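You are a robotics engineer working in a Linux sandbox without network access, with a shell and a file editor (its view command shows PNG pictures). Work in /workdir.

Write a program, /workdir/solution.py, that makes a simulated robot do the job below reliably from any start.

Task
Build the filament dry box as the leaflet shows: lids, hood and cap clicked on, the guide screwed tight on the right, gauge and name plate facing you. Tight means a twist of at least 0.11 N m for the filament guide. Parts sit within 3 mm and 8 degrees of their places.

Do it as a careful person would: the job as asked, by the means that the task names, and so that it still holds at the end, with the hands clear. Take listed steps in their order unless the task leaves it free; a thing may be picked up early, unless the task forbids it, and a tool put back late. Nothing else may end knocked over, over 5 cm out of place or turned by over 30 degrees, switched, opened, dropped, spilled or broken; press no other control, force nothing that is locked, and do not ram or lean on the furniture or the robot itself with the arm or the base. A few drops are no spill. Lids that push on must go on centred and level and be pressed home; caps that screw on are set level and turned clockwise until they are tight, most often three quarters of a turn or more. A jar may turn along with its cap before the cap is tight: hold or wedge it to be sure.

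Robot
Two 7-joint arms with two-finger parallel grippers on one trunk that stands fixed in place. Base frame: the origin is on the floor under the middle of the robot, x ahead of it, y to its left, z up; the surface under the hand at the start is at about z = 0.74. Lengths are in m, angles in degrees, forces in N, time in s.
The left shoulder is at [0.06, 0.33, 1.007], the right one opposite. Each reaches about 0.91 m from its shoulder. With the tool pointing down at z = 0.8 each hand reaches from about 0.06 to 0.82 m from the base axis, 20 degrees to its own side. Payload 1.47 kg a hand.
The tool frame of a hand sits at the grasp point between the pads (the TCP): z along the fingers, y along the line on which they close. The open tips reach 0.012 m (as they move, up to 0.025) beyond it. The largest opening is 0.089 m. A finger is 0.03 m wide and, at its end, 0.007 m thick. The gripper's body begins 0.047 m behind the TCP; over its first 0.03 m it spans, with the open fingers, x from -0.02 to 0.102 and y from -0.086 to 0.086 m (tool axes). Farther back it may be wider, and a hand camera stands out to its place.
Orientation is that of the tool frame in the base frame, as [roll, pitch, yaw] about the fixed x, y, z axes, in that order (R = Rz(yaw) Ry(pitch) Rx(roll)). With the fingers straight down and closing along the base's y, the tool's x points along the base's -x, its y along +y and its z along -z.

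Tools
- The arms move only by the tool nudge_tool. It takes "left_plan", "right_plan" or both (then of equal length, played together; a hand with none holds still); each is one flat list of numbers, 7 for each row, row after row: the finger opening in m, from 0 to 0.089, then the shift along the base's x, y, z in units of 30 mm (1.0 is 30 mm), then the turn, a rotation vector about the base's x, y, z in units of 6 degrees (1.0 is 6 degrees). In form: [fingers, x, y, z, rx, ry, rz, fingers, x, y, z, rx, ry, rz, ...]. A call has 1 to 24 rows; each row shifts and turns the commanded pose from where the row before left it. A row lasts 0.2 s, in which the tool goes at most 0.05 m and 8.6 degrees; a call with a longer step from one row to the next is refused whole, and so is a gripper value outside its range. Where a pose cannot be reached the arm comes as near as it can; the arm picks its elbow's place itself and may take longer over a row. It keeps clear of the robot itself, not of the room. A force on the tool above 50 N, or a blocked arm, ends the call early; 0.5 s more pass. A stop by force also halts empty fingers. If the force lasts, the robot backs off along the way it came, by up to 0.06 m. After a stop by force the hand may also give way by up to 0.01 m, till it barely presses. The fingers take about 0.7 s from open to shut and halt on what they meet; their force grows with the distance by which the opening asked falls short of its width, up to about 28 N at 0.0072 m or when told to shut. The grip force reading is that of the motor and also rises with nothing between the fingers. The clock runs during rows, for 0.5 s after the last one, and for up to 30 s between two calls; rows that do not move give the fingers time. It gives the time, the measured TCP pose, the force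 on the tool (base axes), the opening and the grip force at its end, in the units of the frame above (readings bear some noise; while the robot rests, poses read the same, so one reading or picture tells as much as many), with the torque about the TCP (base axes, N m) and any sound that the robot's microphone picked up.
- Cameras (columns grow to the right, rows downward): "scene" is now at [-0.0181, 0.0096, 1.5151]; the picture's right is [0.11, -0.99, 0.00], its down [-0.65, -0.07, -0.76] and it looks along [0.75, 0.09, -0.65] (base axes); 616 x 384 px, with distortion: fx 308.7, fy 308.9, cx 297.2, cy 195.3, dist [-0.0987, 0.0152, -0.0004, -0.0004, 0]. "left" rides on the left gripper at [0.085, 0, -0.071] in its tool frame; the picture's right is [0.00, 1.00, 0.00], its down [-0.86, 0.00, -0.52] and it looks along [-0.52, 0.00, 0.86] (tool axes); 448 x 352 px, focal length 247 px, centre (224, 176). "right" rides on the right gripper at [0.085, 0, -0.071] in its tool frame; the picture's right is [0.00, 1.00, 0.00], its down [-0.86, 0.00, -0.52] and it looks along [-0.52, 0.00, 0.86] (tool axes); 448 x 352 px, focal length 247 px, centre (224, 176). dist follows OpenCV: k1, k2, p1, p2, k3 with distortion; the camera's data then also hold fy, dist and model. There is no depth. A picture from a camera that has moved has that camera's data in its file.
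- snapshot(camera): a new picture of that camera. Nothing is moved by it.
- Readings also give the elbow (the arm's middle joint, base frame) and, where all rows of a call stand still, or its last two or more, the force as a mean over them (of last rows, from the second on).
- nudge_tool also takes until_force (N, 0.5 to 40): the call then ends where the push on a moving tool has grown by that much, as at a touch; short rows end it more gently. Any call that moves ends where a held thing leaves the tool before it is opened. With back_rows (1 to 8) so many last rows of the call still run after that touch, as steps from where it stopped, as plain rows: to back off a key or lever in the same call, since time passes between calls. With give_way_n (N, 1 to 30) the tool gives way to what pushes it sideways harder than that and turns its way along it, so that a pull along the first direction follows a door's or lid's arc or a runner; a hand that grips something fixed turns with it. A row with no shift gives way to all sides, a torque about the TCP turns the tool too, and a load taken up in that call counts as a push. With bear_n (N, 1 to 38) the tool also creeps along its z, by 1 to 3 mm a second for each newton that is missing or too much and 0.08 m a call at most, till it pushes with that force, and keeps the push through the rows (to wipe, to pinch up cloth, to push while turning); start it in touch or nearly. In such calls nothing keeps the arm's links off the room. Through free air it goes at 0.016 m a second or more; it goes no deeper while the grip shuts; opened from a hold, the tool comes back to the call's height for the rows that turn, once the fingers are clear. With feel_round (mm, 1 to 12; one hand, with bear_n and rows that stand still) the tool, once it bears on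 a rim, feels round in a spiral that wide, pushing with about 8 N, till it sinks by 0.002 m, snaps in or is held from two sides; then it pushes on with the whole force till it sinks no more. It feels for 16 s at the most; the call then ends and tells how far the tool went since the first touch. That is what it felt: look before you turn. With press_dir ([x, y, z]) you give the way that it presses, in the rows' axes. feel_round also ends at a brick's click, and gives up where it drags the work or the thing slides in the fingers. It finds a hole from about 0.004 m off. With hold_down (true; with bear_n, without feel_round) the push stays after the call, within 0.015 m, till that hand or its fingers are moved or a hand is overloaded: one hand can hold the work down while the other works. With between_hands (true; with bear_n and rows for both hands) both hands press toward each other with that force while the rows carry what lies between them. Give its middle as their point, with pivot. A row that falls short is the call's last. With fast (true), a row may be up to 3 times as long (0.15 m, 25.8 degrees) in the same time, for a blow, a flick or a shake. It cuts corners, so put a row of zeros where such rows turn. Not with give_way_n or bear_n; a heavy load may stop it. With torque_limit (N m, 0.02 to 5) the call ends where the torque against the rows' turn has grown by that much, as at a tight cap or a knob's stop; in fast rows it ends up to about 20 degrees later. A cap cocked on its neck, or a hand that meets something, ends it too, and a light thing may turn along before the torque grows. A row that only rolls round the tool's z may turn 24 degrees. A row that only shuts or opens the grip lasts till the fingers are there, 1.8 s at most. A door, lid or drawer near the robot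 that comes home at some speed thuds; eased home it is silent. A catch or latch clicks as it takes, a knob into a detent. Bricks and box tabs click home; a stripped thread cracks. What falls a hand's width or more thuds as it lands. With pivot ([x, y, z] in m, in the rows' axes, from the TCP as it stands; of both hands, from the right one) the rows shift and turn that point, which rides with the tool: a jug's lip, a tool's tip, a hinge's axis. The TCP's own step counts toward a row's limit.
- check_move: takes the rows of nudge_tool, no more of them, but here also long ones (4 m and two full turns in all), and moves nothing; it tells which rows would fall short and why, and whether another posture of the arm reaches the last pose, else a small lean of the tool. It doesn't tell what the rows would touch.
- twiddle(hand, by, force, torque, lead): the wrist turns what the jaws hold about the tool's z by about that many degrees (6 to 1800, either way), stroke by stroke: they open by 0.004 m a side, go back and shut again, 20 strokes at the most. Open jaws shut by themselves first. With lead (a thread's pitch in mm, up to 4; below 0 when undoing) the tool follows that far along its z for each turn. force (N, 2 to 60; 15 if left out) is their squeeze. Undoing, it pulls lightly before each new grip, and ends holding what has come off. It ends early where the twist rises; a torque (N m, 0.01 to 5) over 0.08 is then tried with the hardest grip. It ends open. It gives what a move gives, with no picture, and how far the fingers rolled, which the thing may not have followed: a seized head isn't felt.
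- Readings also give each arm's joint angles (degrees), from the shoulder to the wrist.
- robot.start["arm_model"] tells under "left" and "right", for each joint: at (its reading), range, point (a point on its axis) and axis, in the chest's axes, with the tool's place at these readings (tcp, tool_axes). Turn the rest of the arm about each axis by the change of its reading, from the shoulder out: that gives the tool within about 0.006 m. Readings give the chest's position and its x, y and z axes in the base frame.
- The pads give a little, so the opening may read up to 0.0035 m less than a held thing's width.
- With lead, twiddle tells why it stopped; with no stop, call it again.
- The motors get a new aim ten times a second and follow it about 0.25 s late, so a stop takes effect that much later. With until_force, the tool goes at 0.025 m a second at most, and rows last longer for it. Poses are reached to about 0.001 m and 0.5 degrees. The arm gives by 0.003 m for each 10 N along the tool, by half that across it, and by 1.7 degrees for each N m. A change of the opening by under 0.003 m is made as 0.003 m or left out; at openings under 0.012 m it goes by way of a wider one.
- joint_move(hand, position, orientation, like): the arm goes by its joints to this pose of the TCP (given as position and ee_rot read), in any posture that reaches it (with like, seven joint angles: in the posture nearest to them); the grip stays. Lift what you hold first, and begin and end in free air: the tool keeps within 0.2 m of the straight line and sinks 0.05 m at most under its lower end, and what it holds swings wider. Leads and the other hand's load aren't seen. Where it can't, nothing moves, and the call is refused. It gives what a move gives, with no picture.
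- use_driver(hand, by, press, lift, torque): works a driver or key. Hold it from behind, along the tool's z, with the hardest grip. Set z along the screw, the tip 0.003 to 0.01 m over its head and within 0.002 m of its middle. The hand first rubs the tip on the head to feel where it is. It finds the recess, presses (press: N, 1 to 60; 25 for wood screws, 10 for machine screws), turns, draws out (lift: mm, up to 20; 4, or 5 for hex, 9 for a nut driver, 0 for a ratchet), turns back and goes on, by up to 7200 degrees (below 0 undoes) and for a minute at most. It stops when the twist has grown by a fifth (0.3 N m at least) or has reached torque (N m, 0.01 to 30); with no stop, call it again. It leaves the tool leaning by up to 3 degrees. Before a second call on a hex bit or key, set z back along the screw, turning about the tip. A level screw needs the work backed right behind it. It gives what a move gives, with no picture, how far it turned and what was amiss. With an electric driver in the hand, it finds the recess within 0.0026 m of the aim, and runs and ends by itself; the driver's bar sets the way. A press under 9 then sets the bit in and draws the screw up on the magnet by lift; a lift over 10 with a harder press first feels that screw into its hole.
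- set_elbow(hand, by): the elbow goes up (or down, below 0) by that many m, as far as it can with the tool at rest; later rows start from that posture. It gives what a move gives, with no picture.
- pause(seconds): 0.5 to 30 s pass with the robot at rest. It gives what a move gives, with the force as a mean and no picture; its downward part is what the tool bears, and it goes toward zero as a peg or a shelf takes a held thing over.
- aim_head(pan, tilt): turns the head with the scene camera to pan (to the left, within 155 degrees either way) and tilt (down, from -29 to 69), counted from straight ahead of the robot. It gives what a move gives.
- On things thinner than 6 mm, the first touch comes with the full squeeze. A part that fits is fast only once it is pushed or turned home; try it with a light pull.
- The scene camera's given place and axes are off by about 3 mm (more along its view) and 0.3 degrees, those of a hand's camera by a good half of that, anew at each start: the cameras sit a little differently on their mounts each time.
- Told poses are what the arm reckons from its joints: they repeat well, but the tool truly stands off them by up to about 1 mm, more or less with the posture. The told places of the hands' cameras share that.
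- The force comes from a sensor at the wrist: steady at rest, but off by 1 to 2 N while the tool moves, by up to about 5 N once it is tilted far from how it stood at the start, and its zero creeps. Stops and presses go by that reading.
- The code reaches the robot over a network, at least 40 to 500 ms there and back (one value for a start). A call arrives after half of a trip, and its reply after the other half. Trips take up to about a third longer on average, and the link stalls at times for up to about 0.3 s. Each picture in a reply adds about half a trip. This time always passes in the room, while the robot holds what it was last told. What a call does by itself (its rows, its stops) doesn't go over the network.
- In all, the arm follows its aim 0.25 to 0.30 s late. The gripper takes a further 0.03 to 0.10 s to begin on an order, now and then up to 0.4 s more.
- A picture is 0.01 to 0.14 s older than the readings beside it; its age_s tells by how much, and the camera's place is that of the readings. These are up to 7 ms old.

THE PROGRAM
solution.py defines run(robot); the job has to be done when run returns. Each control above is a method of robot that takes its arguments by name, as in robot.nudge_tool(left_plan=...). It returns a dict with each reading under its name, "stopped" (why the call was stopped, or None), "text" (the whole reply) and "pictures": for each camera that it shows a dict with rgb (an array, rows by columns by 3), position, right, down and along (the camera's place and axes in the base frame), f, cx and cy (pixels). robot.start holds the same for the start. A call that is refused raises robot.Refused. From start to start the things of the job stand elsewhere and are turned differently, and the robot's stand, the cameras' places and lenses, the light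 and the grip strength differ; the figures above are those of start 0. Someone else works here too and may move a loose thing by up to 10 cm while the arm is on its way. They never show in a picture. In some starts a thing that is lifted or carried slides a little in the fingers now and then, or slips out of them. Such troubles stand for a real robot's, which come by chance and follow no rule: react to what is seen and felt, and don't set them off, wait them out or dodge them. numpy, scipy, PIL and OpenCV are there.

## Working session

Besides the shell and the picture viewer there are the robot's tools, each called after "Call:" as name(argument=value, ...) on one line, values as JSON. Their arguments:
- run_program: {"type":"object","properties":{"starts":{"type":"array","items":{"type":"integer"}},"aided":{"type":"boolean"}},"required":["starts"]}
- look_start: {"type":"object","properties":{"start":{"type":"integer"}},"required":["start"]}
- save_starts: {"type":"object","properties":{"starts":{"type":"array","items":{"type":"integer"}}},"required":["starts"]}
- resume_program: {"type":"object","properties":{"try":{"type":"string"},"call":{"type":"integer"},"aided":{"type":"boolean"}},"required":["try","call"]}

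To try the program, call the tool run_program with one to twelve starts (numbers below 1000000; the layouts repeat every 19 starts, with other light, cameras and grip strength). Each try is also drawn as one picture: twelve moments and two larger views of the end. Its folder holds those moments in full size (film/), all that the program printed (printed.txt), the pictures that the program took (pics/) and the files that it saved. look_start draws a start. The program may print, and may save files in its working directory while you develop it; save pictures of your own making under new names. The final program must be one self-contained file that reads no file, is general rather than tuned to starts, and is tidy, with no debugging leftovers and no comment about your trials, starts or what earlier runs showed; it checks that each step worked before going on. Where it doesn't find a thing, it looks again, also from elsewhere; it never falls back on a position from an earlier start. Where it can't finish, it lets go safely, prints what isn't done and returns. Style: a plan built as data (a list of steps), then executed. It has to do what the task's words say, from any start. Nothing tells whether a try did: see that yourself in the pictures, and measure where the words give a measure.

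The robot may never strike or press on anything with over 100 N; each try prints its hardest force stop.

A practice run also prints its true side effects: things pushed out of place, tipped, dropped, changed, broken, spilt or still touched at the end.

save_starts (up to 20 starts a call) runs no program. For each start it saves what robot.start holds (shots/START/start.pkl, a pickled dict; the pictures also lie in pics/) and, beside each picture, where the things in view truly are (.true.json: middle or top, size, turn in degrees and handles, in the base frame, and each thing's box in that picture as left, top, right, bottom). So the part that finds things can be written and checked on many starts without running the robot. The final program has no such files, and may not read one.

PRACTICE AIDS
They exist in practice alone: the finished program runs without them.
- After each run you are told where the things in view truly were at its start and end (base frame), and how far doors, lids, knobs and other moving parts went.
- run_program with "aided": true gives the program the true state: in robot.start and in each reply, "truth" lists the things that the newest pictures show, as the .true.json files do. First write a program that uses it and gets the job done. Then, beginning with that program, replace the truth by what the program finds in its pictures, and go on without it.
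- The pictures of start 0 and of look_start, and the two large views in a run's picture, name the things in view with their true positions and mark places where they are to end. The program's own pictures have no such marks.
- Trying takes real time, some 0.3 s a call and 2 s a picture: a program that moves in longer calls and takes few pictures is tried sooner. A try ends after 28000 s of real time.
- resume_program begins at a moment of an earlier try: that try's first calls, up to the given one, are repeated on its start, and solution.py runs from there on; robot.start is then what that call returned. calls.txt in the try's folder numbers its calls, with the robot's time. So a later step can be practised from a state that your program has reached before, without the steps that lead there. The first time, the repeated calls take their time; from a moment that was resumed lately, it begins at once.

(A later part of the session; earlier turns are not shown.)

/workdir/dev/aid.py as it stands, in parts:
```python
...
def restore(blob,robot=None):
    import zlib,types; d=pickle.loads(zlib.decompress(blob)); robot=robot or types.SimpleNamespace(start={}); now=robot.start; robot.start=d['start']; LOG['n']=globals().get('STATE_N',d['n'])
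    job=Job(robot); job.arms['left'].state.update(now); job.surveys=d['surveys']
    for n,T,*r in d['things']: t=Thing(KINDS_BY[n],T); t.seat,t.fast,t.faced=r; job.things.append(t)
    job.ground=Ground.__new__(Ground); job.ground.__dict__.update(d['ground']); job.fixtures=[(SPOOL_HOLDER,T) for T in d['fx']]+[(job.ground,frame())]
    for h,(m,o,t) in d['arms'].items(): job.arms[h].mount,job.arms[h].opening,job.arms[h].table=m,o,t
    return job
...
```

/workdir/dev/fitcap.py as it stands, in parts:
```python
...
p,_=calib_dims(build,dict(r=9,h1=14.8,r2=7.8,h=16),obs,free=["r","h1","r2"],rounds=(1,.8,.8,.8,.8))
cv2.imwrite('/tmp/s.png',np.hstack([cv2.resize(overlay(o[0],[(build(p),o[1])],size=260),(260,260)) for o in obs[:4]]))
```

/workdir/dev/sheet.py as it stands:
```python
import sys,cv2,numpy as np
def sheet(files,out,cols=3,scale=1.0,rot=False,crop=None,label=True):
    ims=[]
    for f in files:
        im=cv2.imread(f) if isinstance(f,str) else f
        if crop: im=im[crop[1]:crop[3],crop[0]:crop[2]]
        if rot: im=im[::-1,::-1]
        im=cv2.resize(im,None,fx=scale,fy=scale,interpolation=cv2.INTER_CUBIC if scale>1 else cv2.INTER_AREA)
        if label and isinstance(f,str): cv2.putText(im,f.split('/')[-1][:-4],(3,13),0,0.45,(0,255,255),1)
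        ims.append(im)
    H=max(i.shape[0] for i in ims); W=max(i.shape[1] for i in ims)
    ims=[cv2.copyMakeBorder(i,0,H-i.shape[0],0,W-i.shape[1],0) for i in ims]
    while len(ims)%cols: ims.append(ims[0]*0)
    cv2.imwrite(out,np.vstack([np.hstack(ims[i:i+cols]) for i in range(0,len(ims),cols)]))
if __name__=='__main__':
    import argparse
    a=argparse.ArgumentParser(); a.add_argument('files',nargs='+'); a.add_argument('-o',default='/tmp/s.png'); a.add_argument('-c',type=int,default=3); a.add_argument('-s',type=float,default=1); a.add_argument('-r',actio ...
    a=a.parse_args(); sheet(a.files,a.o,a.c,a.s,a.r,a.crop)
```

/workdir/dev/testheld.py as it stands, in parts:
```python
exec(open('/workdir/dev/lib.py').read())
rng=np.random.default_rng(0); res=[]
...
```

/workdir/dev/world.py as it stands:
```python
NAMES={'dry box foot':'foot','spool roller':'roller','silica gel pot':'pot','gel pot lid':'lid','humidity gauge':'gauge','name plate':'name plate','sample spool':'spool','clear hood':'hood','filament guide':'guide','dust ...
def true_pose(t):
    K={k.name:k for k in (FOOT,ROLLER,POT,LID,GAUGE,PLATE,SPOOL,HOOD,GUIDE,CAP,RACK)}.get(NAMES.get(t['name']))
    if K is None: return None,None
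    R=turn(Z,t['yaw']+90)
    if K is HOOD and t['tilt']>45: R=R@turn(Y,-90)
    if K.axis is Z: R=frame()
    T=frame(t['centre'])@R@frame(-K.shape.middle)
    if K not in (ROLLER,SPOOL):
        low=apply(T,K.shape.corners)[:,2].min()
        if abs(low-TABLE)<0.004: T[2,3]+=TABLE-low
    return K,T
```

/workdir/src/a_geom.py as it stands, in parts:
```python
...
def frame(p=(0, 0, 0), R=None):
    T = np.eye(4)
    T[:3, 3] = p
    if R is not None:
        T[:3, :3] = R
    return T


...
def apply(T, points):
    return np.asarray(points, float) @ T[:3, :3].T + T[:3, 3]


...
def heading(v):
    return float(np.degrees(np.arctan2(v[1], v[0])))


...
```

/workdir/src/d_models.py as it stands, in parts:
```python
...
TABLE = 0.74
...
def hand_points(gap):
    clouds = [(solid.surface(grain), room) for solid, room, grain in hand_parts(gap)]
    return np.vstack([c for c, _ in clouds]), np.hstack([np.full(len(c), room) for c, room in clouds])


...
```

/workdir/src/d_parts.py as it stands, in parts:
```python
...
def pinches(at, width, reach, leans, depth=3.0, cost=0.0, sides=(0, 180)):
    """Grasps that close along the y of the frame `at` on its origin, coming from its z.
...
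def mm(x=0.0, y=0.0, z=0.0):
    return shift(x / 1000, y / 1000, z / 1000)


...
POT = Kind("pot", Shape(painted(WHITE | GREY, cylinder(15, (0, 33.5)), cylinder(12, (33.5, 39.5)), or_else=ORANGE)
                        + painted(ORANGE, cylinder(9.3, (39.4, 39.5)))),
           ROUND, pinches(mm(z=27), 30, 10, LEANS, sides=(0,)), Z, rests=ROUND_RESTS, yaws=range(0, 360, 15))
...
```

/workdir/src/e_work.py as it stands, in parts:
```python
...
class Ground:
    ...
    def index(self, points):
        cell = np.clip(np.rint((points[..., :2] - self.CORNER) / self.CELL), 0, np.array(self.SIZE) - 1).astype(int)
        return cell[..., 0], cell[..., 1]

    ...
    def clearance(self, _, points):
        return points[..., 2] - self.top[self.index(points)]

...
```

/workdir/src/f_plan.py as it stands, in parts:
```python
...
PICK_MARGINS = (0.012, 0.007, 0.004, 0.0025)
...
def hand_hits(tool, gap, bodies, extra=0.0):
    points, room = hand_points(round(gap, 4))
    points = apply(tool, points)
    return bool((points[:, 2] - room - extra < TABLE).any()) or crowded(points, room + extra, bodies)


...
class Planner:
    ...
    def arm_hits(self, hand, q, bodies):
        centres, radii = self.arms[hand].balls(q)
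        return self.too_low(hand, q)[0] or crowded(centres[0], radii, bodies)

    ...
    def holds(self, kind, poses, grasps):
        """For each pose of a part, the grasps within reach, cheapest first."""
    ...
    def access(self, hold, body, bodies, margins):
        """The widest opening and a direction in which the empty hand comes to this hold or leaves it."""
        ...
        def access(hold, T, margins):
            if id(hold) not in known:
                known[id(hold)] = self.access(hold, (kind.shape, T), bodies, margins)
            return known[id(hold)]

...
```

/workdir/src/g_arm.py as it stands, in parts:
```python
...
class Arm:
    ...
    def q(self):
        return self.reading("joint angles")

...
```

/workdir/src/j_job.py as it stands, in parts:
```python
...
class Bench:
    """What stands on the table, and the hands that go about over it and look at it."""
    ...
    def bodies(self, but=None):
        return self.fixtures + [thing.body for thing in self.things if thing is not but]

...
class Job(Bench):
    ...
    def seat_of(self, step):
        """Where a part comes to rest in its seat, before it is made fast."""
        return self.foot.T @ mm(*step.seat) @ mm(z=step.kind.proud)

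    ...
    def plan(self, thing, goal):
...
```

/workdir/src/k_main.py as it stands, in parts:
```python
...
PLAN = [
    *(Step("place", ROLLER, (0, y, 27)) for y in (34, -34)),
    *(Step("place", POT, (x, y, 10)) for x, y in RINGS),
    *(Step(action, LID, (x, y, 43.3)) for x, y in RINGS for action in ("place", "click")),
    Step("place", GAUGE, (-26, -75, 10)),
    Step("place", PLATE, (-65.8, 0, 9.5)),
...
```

```bash
cd /workdir; cat > /tmp/t1.py <<'E'
exec(open('/workdir/dev/lib.py').read())
_ov=overlay
exec(open('/workdir/dev/aid.py').read())
Bench.note=lambda *a:None
job=restore(open('runs/025_start65/state_087.pkl','rb').read())
goal=job.seat_of(PLAN[3])
for th in job.things:
    if th.kind is POT and th.seat is None:
        picks,places=job.planner.holds(POT,[th.T,goal],POT.grasps)
        b=job.bodies(th)
        print(th.centre, len(picks),len(places))
        why=collections.Counter()
        for h in picks:
            hh=[getattr(x[0],'radius',0) for x in b if hand_hits(h.tool,0.0325,[x])]
            ah=[getattr(x[0],'radius',0) for x in b if job.planner.arm_hits(h.hand,h.q,[x])]
            a=job.planner.access(h,th.body,b,PICK_MARGINS)
            why[(h.hand,tuple(np.round(hh,3)),tuple(np.round(ah,3)),bool(a))]+=1
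        print(why)
        try: print(job.plan(th,goal).goal[:3,3])
        except Trouble as t: print(t)
print([(t.kind.name,round(t.kind.shape.radius,3)) for t in job.things])
g=job.ground; im=((g.top-TABLE).clip(0,.3)/.3*255).astype(np.uint8); im=np.dstack([im,g.table*60,g.open*60]).astype(np.uint8)
for t in job.things:
    for p in apply(t.T,t.kind.points): i,j=g.index(p); im[i,j]=(255,255,255)
cv2.imwrite('/tmp/s.png',cv2.resize(im[::-1,::-1],None,fx=5,fy=5,interpolation=0))
job=restore(open('runs/025_start66/state_105.pkl','rb').read())
th=[t for t in job.things if t.kind is POT and t.seat is None][0]; sp=job.things[1]
tr=job.plan(th,job.seat_of(PLAN[4])); h=tr.pick.hold
for d in (0,.02,.04,.065):
  for gap in (.038,.089):
    T=frame(tr.pick.way*d)@h.tool; P=apply(T,hand_points(gap)[0]); c=sp.kind.shape.clearance(sp.T,P); print(d,gap,tr.pick.way,c.min()*1000,hand_points(gap)[0][c.argmin()]*1000)
print(sp.centre,heading(sp.T[:3,0]),h.tool)
E
python3 /tmp/t1.py; grep "found spool" runs/025_start66/log.txt | head -3
```

```text
[0.5 0.4 0.8] 160 194
Counter({('left', (), (), True): 153, ('right', (), (), True): 4, ('left', (), (), False): 2, ('left', (np.float64(0.064),), (), False): 1})
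[0.7 0.  0.8]
[0.8 0.4 0.8] 102 194
Counter({('left', (np.float64(0.064),), (), False): 99, ('left', (np.float64(1.5), np.float64(0.064)), (), False): 3})
no way to bring the pot to its place
[('foot', np.float64(0.127)), ('spool', np.float64(0.064)), ('hood', np.float64(0.141)), ('roller', np.float64(0.034)), ('roller', np.float64(0.034)), ('roller rack', np.float64(0.072)), ('pot', np.float64(0.025)), ('pot', np.float64(0.025)), ('pot', np.float64(0.025)), ('lid', np.float64(0.016)), ('lid', np.float64(0.016)), ('lid', np.float64(0.016)), ('guide', np.float64(0.019)), ('cap', np.float64(0.012)), ('name plate', np.float64(0.028)), ('gauge', np.float64(0.024))]
0 0.038 [0. 0. 1.] 2.753845295232164 [ 20.   45.  -26.9]
0 0.089 [0. 0. 1.] -6.766089072918957 [15. 52. 12.]
0.02 0.038 [0. 0. 1.] 3.8593946875954166 [ 20.   45.  -26.9]
0.02 0.089 [0. 0. 1.] -6.7660890729189616 [15. 52. 12.]
0.04 0.038 [0. 0. 1.] 4.150373656468548 [ 20.   41.  -12.9]
0.04 0.089 [0. 0. 1.] -6.766089072918965 [15. 52. 12.]
0.065 0.038 [0. 0. 1.] 10.671367787647558 [15.  31.  10.1]
0.065 0.089 [0. 0. 1.] -1.444518116787466 [10.  44.5 12. ]
[0.7 0.2 0.8] -178.0968708927763 [[-0.2 -1.  -0.2  0.7]
 [-0.8  0.3 -0.6  0.3]
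 [ 0.6  0.  -0.8  0.8]
 [ 0.   0.   0.   1. ]]
 #29 found spool m0.57 [654.4 246.9 806. ] tilt 0 err [-2.6 -1.1  0. ] tilt 90 yaw 0.9
 #140 found spool m0.35 [715.2 224.3 762. ] tilt 90 err [  1.2   0.3 -16. ] tilt 16 yaw 33.0
 #239 found spool m0.54 [747.6 283.7 762. ] tilt 90 err [-2.4 -1.3  0. ] tilt 0 yaw -85.0
```

View /tmp/s.png

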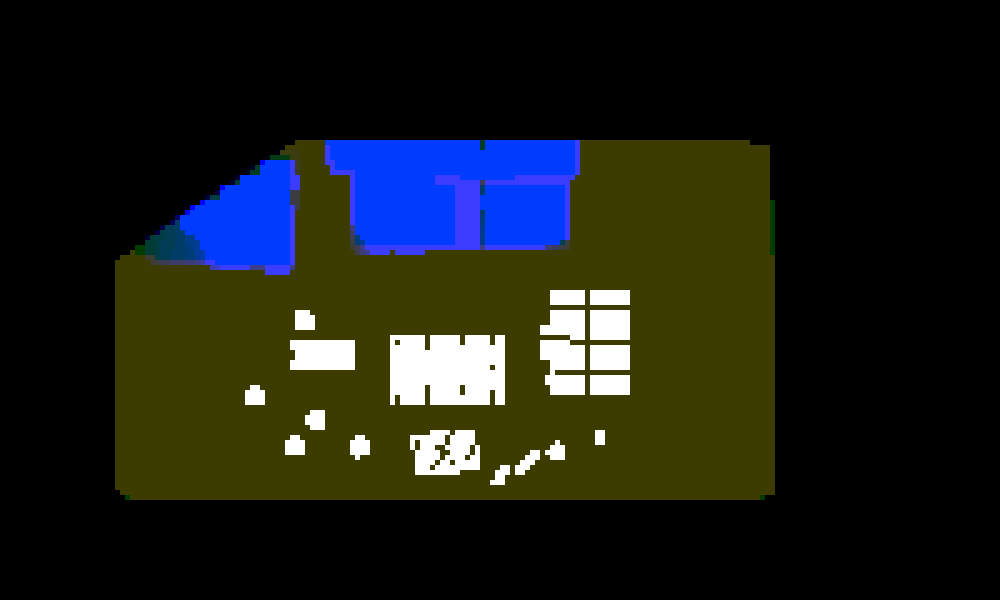

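```bash
cd /workdir; cat > /tmp/t1.py <<'E'
exec(open('/workdir/dev/lib.py').read())
exec(open('/workdir/dev/aid.py').read())
Bench.note=lambda *a:None
for f in ('runs/025_start65/state_087.pkl','runs/025_start66/state_105.pkl'):
  job=restore(open(f,'rb').read())
  th=max([t for t in job.things if t.kind is POT and t.seat is None],key=lambda t:t.T[0,3]); sp=job.things[1]
  for z,reach in ((27,10),(31,8)):
   for lean in (-30,-15,0,15,30,38,45,53,60):
    gs=pinches(mm(z=z),30,reach,(lean,),sides=(0,))
    picks=job.planner.holds(POT,[th.T],gs)[0]
    c=[(sp.kind.shape.clearance(sp.T,apply(h.tool,hand_points(.036)[0])).min()*1000,h) for h in picks]
    ok=[h for h in picks if job.planner.access(h,th.body,job.bodies(th),PICK_MARGINS)]
    if c:
      m,h=max(c,key=lambda x:x[0]); print(z,lean,len(picks),len(ok),round(m,1),h.hand,heading(h.tool[:3,0]).__round__(),h.q.round())
E
python3 /tmp/t1.py
```

```text
27 -30 12 0 -8.6 left 105 [-20.  58.  10.  63.  25.  61.  78.]
27 -15 14 0 -8.8 left 90 [-12.  62.   4.  52.  12.  69.  76.]
27 0 23 0 1.6 left 15 [-5. 59. -0. 58.  0. 63. 10.]
27 15 14 0 -6.9 left -15 [ -9.  46.   4.  85.   5.  35. -25.]
27 30 12 0 -8.6 left -75 [ -21.   58.   12.   63.   22.   61. -101.]
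27 38 12 0 -9.8 left 90 [ 14.  65. -14.  53. -27.  70. 109.]
27 45 12 0 -6.5 left -75 [ -28.   63.   17.   60.   33.   65. -111.]
27 53 12 0 -0.9 left -75 [ -30.   67.   19.   57.   38.   69. -114.]
27 60 11 0 0.1 left -75 [ -32.   72.   21.   53.   41.   73. -117.]
31 -30 12 0 -8.8 left 105 [-20.  58.  10.  63.  25.  61.  78.]
31 -15 14 0 -8.7 left -75 [  2.  65.  -4.  46. -11.  73. -71.]
31 0 23 0 1.9 left 15 [-5. 58. -0. 58.  0. 64. 10.]
31 15 14 0 -5.0 left 0 [-6. 45.  1. 86.  1. 34. -6.]
31 30 12 0 -8.8 left -75 [ -21.   58.   12.   63.   22.   61. -101.]
31 38 12 0 -9.3 left -75 [ -25.   60.   15.   62.   28.   63. -106.]
31 45 12 0 -6.3 left -75 [ -28.   63.   17.   61.   33.   66. -110.]
31 53 12 0 -0.8 left -75 [ -30.   66.   19.   58.   38.   69. -114.]
31 60 11 0 -0.0 left -75 [ -32.   71.   21.   54.   42.   73. -117.]
27 -30 14 0 1.1 left 75 [-10.  61.   8.  55.  22.  75.  62.]
27 -15 19 1 5.6 left 45 [-1. 63.  3. 49.  8. 79. 43.]
27 0 23 0 -0.3 left 0 [ 5. 50. -0. 75.  0. 56.  5.]
27 15 19 0 -0.2 left 135 [ 10.  67.  -4.  42.  -5.  83. 144.]
27 30 14 0 1.1 left -105 [ -11.   62.   10.   56.   20.   75. -117.]
27 38 14 1 3.7 left -105 [ -13.   68.   12.   46.   24.   82. -119.]
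27 45 13 0 -2.7 left -90 [ -20.   59.   16.   68.   33.   67. -117.]
27 53 13 0 -0.9 left -90 [ -23.   63.   18.   63.   37.   72. -120.]
27 60 12 0 -0.3 left -90 [ -24.   68.   20.   59.   40.   77. -122.]
31 -30 15 0 -0.2 left 75 [-10.  61.   8.  56.  22.  75.  62.]
31 -15 19 1 7.0 left 45 [-1. 63.  3. 48.  8. 80. 43.]
31 0 23 0 0.7 left -15 [  4.  49.   0.  75.  -0.  56. -10.]
31 15 19 0 -1.0 left 135 [ 10.  67.  -4.  41.  -5.  84. 144.]
31 30 15 0 -0.2 left -105 [ -11.   61.   10.   56.   20.   75. -117.]
31 38 14 1 2.9 left -105 [ -13.   67.   12.   47.   24.   82. -119.]
31 45 13 0 -2.8 left -90 [ -20.   58.   16.   68.   33.   68. -116.]
31 53 13 0 -0.9 left -90 [ -22.   63.   18.   64.   37.   73. -119.]
31 60 12 0 -0.4 left -90 [ -24.   67.   19.   59.   41.   77. -121.]
```

```bash
cd /workdir; for d in runs/024* runs/025*; do echo -n "$(basename $d): "; grep "plan spool" $d/log.txt | awk '{print $4,$6}' | uniq | head -3 | tr '\n' ';'; grep "result spool" $d/log.txt | cut -d'[' -f2 | tr '\n' ' '; echo; done; grep -B3 -A1 "held thing left" runs/024*/log.txt runs/025*/log.txt | grep "#" | cut -c6-135
```

```text
024_start39: 
024_start40: l0 60;l1 67;
024_start41: 
024_start43: 
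024_start44: l0 60; 0.2 -0.8 86.7] 
024_start47: 
025_start57: l0 60;-0.4 -0.6 86.7] 
025_start58: l1 60;l2 62;-0.1 -0.1 86.2] 
025_start60: l1 60;l2 62; 1.5 -0.  86.6] 
025_start62: l2 67; 1.2 -0.1 86.7] 
025_start64: 
025_start65: l2 60; 1.6 -0.5 86.5] 
025_start66: 
025_start67: l1 60; 0.5 -0.1 86.2] 
025_start68: l1 60;l1 62;
025_start69: l1 60;l0 0;-0.2 -0.1 86.7] 
025_start70: l1 60; 0.7 -0.2 87. ] 
025_start71: l1 60;
024_start39/log.txt- #53 locate roller moved [-0.5 -0.3  0.5] [ 0.   0.  -0.4] s0.66/0.92 L0.64 err [ 2.  -0.4 -1.2] tilt 90 yaw 0
024_start39/log.txt-   #54 nudge r t117 p [663.7  -3.9 777.8] F [0.0, 0.0, -0.3] M [-0.01, -0.02, 0.0] g 0.0435 0.0   q [ 40  44 -
024_start39/log.txt-   #55 nudge r t118 p [663.8  -4.  778.1] F [0.1, -0.3, 0.3] M [-0.02, -0.05, -0.02] g 0.0197 27.5   q [ 40  4
024_start39/log.txt:   #56 nudge r t122 p [ 803.8 -134.4  817.4] F [-0.1, 0.1, -0.2] M [-0.02, -0.03, -0.01] g 0.0076 0.1 !!stoppe
024_start39/log.txt-   #57 nudge r t123 p [ 803.7 -134.2  817.3] F [-0.1, 0.2, -0.2] M [-0.04, -0.03, -0.02] g 0.0197 0.1   q [19 
024_start40/log.txt- #74 locate pot moved [0.  0.1 0.1] [0. 0. 0.] s0.79/1.00 L0.56 err [ 0.5  0.5 -0. ] tilt 0
024_start40/log.txt-   #75 nudge l t154 p [709.6 365.  784.5] F [0.4, -0.3, 0.5] M [0.04, 0.05, 0.01] g 0.0541 0.2   q [-4 39  1 9
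024_start40/log.txt-   #76 nudge l t155 p [709.6 365.  784.4] F [0.4, -0.1, 0.4] M [0.03, 0.04, 0.0] g 0.0296 27.6   q [-4 39  1 9
024_start40/log.txt:   #77 nudge l t159 p [727.5 129.7 816.4] F [0.5, 0.3, 0.2] M [-0.04, 0.08, -0.02] g 0.0179 0.0 !!stopped in r
024_start40/log.txt-   #78 nudge l t160 p [727.5 129.6 816.5] F [0.5, 0.3, 0.5] M [-0.04, 0.09, -0.02] g 0.0299 0.0   q [14 44  3 
025_start62/log.txt-   #133 nudge l t310 p [578.7 287.4 768.3] F [-0.2, 0.6, -0.3] M [-0.07, -0.04, -0.01] g 0.0548 0.1   q [  6  
025_start62/log.txt-   #134 nudge l t311 p [577.6 288.2 768.5] F [0.1, 0.5, -0.5] M [-0.06, 0.01, -0.01] g 0.0548 0.1   q [  6  24
025_start62/log.txt-   #135 nudge l t313 p [577.7 287.9 768.4] F [0.0, 0.4, 0.0] M [-0.05, -0.01, -0.01] g 0.0313 27.4   q [  5  2
025_start62/log.txt:   #136 nudge l t316 p [647.1 211.5 831.9] F [0.1, 0.5, -0.4] M [-0.07, 0.01, -0.02] g 0.0189 0.0 !!stopped in
025_start62/log.txt-   #137 nudge l t318 p [647.3 211.5 831.9] F [0.4, 0.3, -0.2] M [-0.03, 0.05, -0.02] g 0.0309 0.0   q [  9  28
025_start62/log.txt- #369 locate hood moved [ 0.3 -0.4 -0.7] [ 0.  0. -0.] s0.70/0.93 L0.62 err [ 0.7 -0.5 -0.7] tilt 0 yaw 0.0
025_start62/log.txt-   #370 nudge l t829 p [ 499.4 -199.   915.3] F [0.5, 1.4, -1.2] M [-0.24, 0.04, -0.07] g 0.084 0.0   q [ 47  
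025_start62/log.txt-   #371 nudge l t831 p [ 499.3 -199.   915.6] F [0.0, 2.1, -0.1] M [-0.27, 0.34, -0.14] g 0.0601 28.1   q [ 47
025_start62/log.txt:   #372 nudge l t835 p [563.5 -74.9 991.8] F [0.0, 1.3, -1.0] M [-0.2, -0.03, -0.06] g 0.0481 0.0 !!stopped in
025_start62/log.txt-   #373 nudge l t836 p [563.5 -74.9 991.9] F [0.0, 1.4, -1.1] M [-0.22, -0.04, -0.07] g 0.0601 0.2   q [42 22 
025_start67/log.txt- #263 locate gauge moved [-0.4  0.1 -0. ] [ 0.   0.  -0.6] s0.62/1.00 L0.63 err [ 1.5 -1.6 -0.2] tilt 0 yaw -0
025_start67/log.txt-   #264 nudge r t486 p [ 598.3 -176.   789. ] F [0.7, 0.2, 0.4] M [-0.02, 0.09, -0.01] g 0.058 0.1   q [ 17  2
025_start67/log.txt-   #265 nudge r t488 p [ 598.3 -176.   789.1] F [0.7, 0.1, 0.5] M [-0.04, 0.08, -0.01] g 0.034 28.3   q [ 17  
025_start67/log.txt:   #266 nudge r t490 p [676.9 -74.  820.8] F [0.5, 0.0, 0.3] M [-0.01, 0.07, 0.0] g 0.022 0.0 !!stopped in row
025_start67/log.txt-   #267 nudge r t492 p [676.8 -74.  820.7] F [0.5, -0.1, 0.4] M [0.01, 0.06, 0.01] g 0.034 0.1   q [ 21  38   
```

```bash
cd /workdir; python3 dev/sheet.py $(ls runs/025_start57/*_spoo.jpg | head -4) $(ls runs/025_start69/*_spoo.jpg | tail -4) $(ls runs/025_start67/*_spoo.jpg | head -4) -o /tmp/s.png -c 4 -s 0.8; grep "spool" runs/025_start57/log.txt runs/025_start69/log.txt | grep -v found | cut -c17-170 | tail -32
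```

```text
/log.txt:== place spool 284 539.2 cpu 65
/log.txt: #284 plan spool l0 lean 60 open 0.068/0.056 q [-6 47 -2 86 73 66 53] to [661.2  -1.1 828.1]
/log.txt: #288 locate spool moved [-0.1  3.4 -0.1] [0.  0.  0.1] s0.71/0.75 L0.58 err [ 1.8  0.9 -0.1] tilt 90 yaw 0.1
/log.txt: #288 plan spool l0 lean 60 open 0.068/0.056 q [-7 47 -2 86 73 66 53] to [661.2  -1.1 828.1]
/log.txt: #291 locate spool moved [-0.4  0.1  0. ] [ 0.  0. -0.] s0.73/0.72 L0.60 err [ 1.4  1.  -0.1] tilt 90 yaw 0.1
/log.txt: #295 held spool moved [1.2 0.8 0.8] [ 0.1 -0.3  0.3] s0.74/0.93 L0.58 err [1.7 1.7 0.5] tilt 90 yaw 0.5
/log.txt: #299 down spool tool-goal [ 0.1 -0.4  0.9] in foot [-0.4 -0.4 87.7]
/log.txt: #302 locate spool moved [-0.4 -0.6 -0.3] [-0.  -0.  -0.5] s0.71/0.83 L0.58 err [2.7 1.5 0. ] tilt 90 yaw -0.3
/log.txt: #302 result spool [-0.4 -0.6 86.7]
/log.txt:== place spool 291 587.6 cpu 68
/log.txt: #291 plan spool l1 lean 60 open 0.066/0.054 q [ -6  42  13 129 -35 -47  -2] to [708.7 -53.3 826.7]
/log.txt: #296 locate spool moved [ 2.5  0.3 -1.8] [0.  0.  0.3] s0.78/0.91 L0.59 err [-0.5  1.9 -1.8] tilt 90 yaw 0.2
/log.txt: #296 plan spool l1 lean 60 open 0.066/0.054 q [ -6  43  13 128 -35 -47  -2] to [708.7 -53.3 826.7]
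/log.txt: #299 locate spool moved [-0.5  0.4  0.2] [0. 0. 0.] s0.75/0.81 L0.50 err [-1.   2.2 -1.7] tilt 90 yaw 0.2
/log.txt: #304 held spool moved [ 0.7  0.5 -2.3] [ 0.1  0.2 -0.2] s0.76/0.78 L0.48 err [-1.6  0.7 -1.9] tilt 90 yaw 0.0
/log.txt: #307 held spool moved [ 1.6  0.9 -1.3] [0.2 0.1 0.1] s0.74/0.78 L0.50 err [-1.   1.6 -1.5] tilt 90 yaw 0.3
/log.txt: #311 down spool tool-goal [1.  0.2 0.3] in foot [-35.2 192.8  65.1]
/log.txt:== place spool 343 700.2 cpu 81
/log.txt: #343 plan spool l0 lean 0 open 0.068/0.056 q [18 40 -1 78  1 62 68] to [708.7 -53.3 826.7]
/log.txt: #346 locate spool moved [-0.3 -0.1 -0.8] [0.  0.  0.6] s0.67/1.00 L0.62 err [-1.5  0.2 -0.8] tilt 90 yaw 0.6
/log.txt: #346 plan spool l0 lean 0 open 0.068/0.056 q [18 40 -1 79  1 62 69] to [708.7 -53.3 826.7]
/log.txt: #349 locate spool moved [-0.  -0.1  0.1] [ 0.   0.  -0.1] s0.75/0.99 L0.63 err [-1.5  0.  -0.6] tilt 90 yaw 0.6
/log.txt: #355 held spool moved [-0.2  4.5 -1.9] [-2.  -0.6  0.3] s0.46/0.93 L0.55 err [ 0.   4.  -1.4] tilt 90 yaw -0.4
/log.txt: #362 down spool tool-goal [ 0.5 -0.   1. ] in foot [ 0.3 -0.1 88.1]
/log.txt: #365 locate spool moved [-0.2 -0.1 -0.3] [ 0.  -0.   0.4] s0.64/0.84 L0.59 err [-1.2  0.4  0.5] tilt 90 yaw 0.7
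/log.txt: #365 result spool [-0.2 -0.1 86.7]
```

View /tmp/s.png

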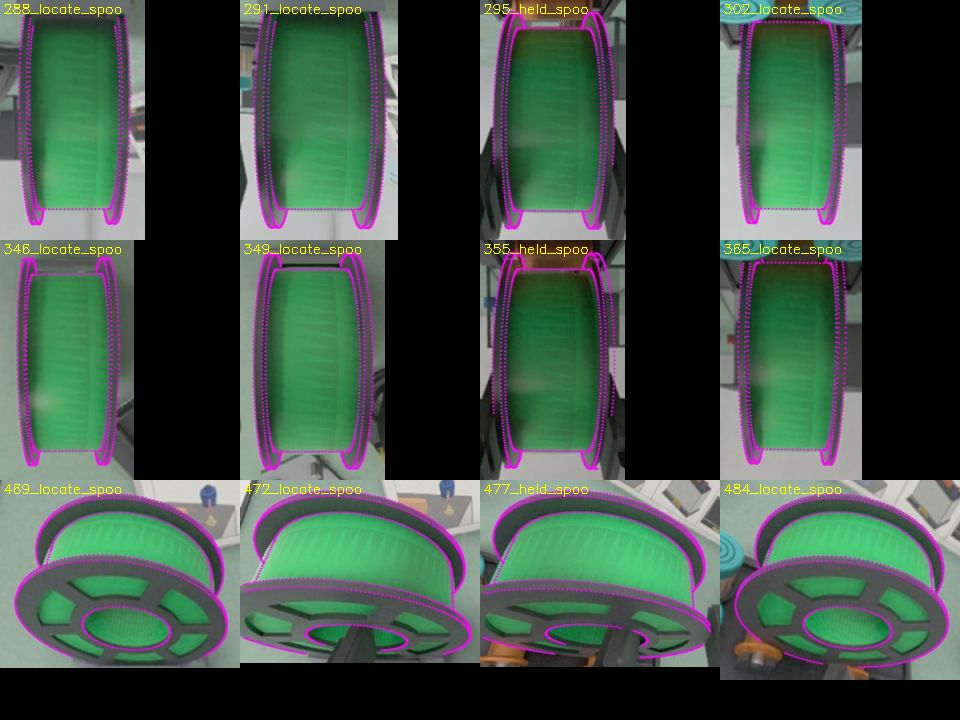

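```bash
cd /workdir; cat > /tmp/t2.py <<'E'
import glob,cv2,numpy as np
from scipy import ndimage
rows=[]
for k in ('gaug','name'):
    ims=[];out=[]
    for f in sorted(glob.glob(f'runs/02[45]*/*_face_{k}.png')):
        im=cv2.imread(f); s=im.astype(float).mean(2); m=s<0.8*ndimage.grey_closing(s,(1,11))
        out.append((round(m.mean(),3),round(np.nonzero(m)[0].mean(),1) if m.any() else -1)); ims.append(im)
    print(k,[(float(a),float(b)) for a,b in out]); ims=(ims+[ims[0]*0]*20)[:20]; rows+=[np.hstack(ims[:10]),np.hstack(ims[10:])]
cv2.imwrite('/tmp/s.png',cv2.resize(np.vstack(rows),None,fx=2.2,fy=2.2))
E
python3 /tmp/t2.py
```

```text
gaug [(0.111, 10.9), (0.107, 11.1), (0.099, 10.7), (0.0, -1.0), (0.0, -1.0), (0.098, 11.1), (0.0, -1.0), (0.088, 10.8), (0.098, 10.6), (0.0, -1.0), (0.089, 11.1), (0.115, 11.0), (0.115, 10.7), (0.0, -1.0)]
name [(0.15, 11.3), (0.166, 11.0), (0.0, -1.0), (0.0, -1.0), (0.0, -1.0), (0.0, -1.0), (0.0, -1.0), (0.15, 11.4), (0.113, 12.0), (0.0, -1.0), (0.0, -1.0), (0.144, 11.3), (0.165, 10.9), (0.146, 11.5), (0.0, -1.0)]
```

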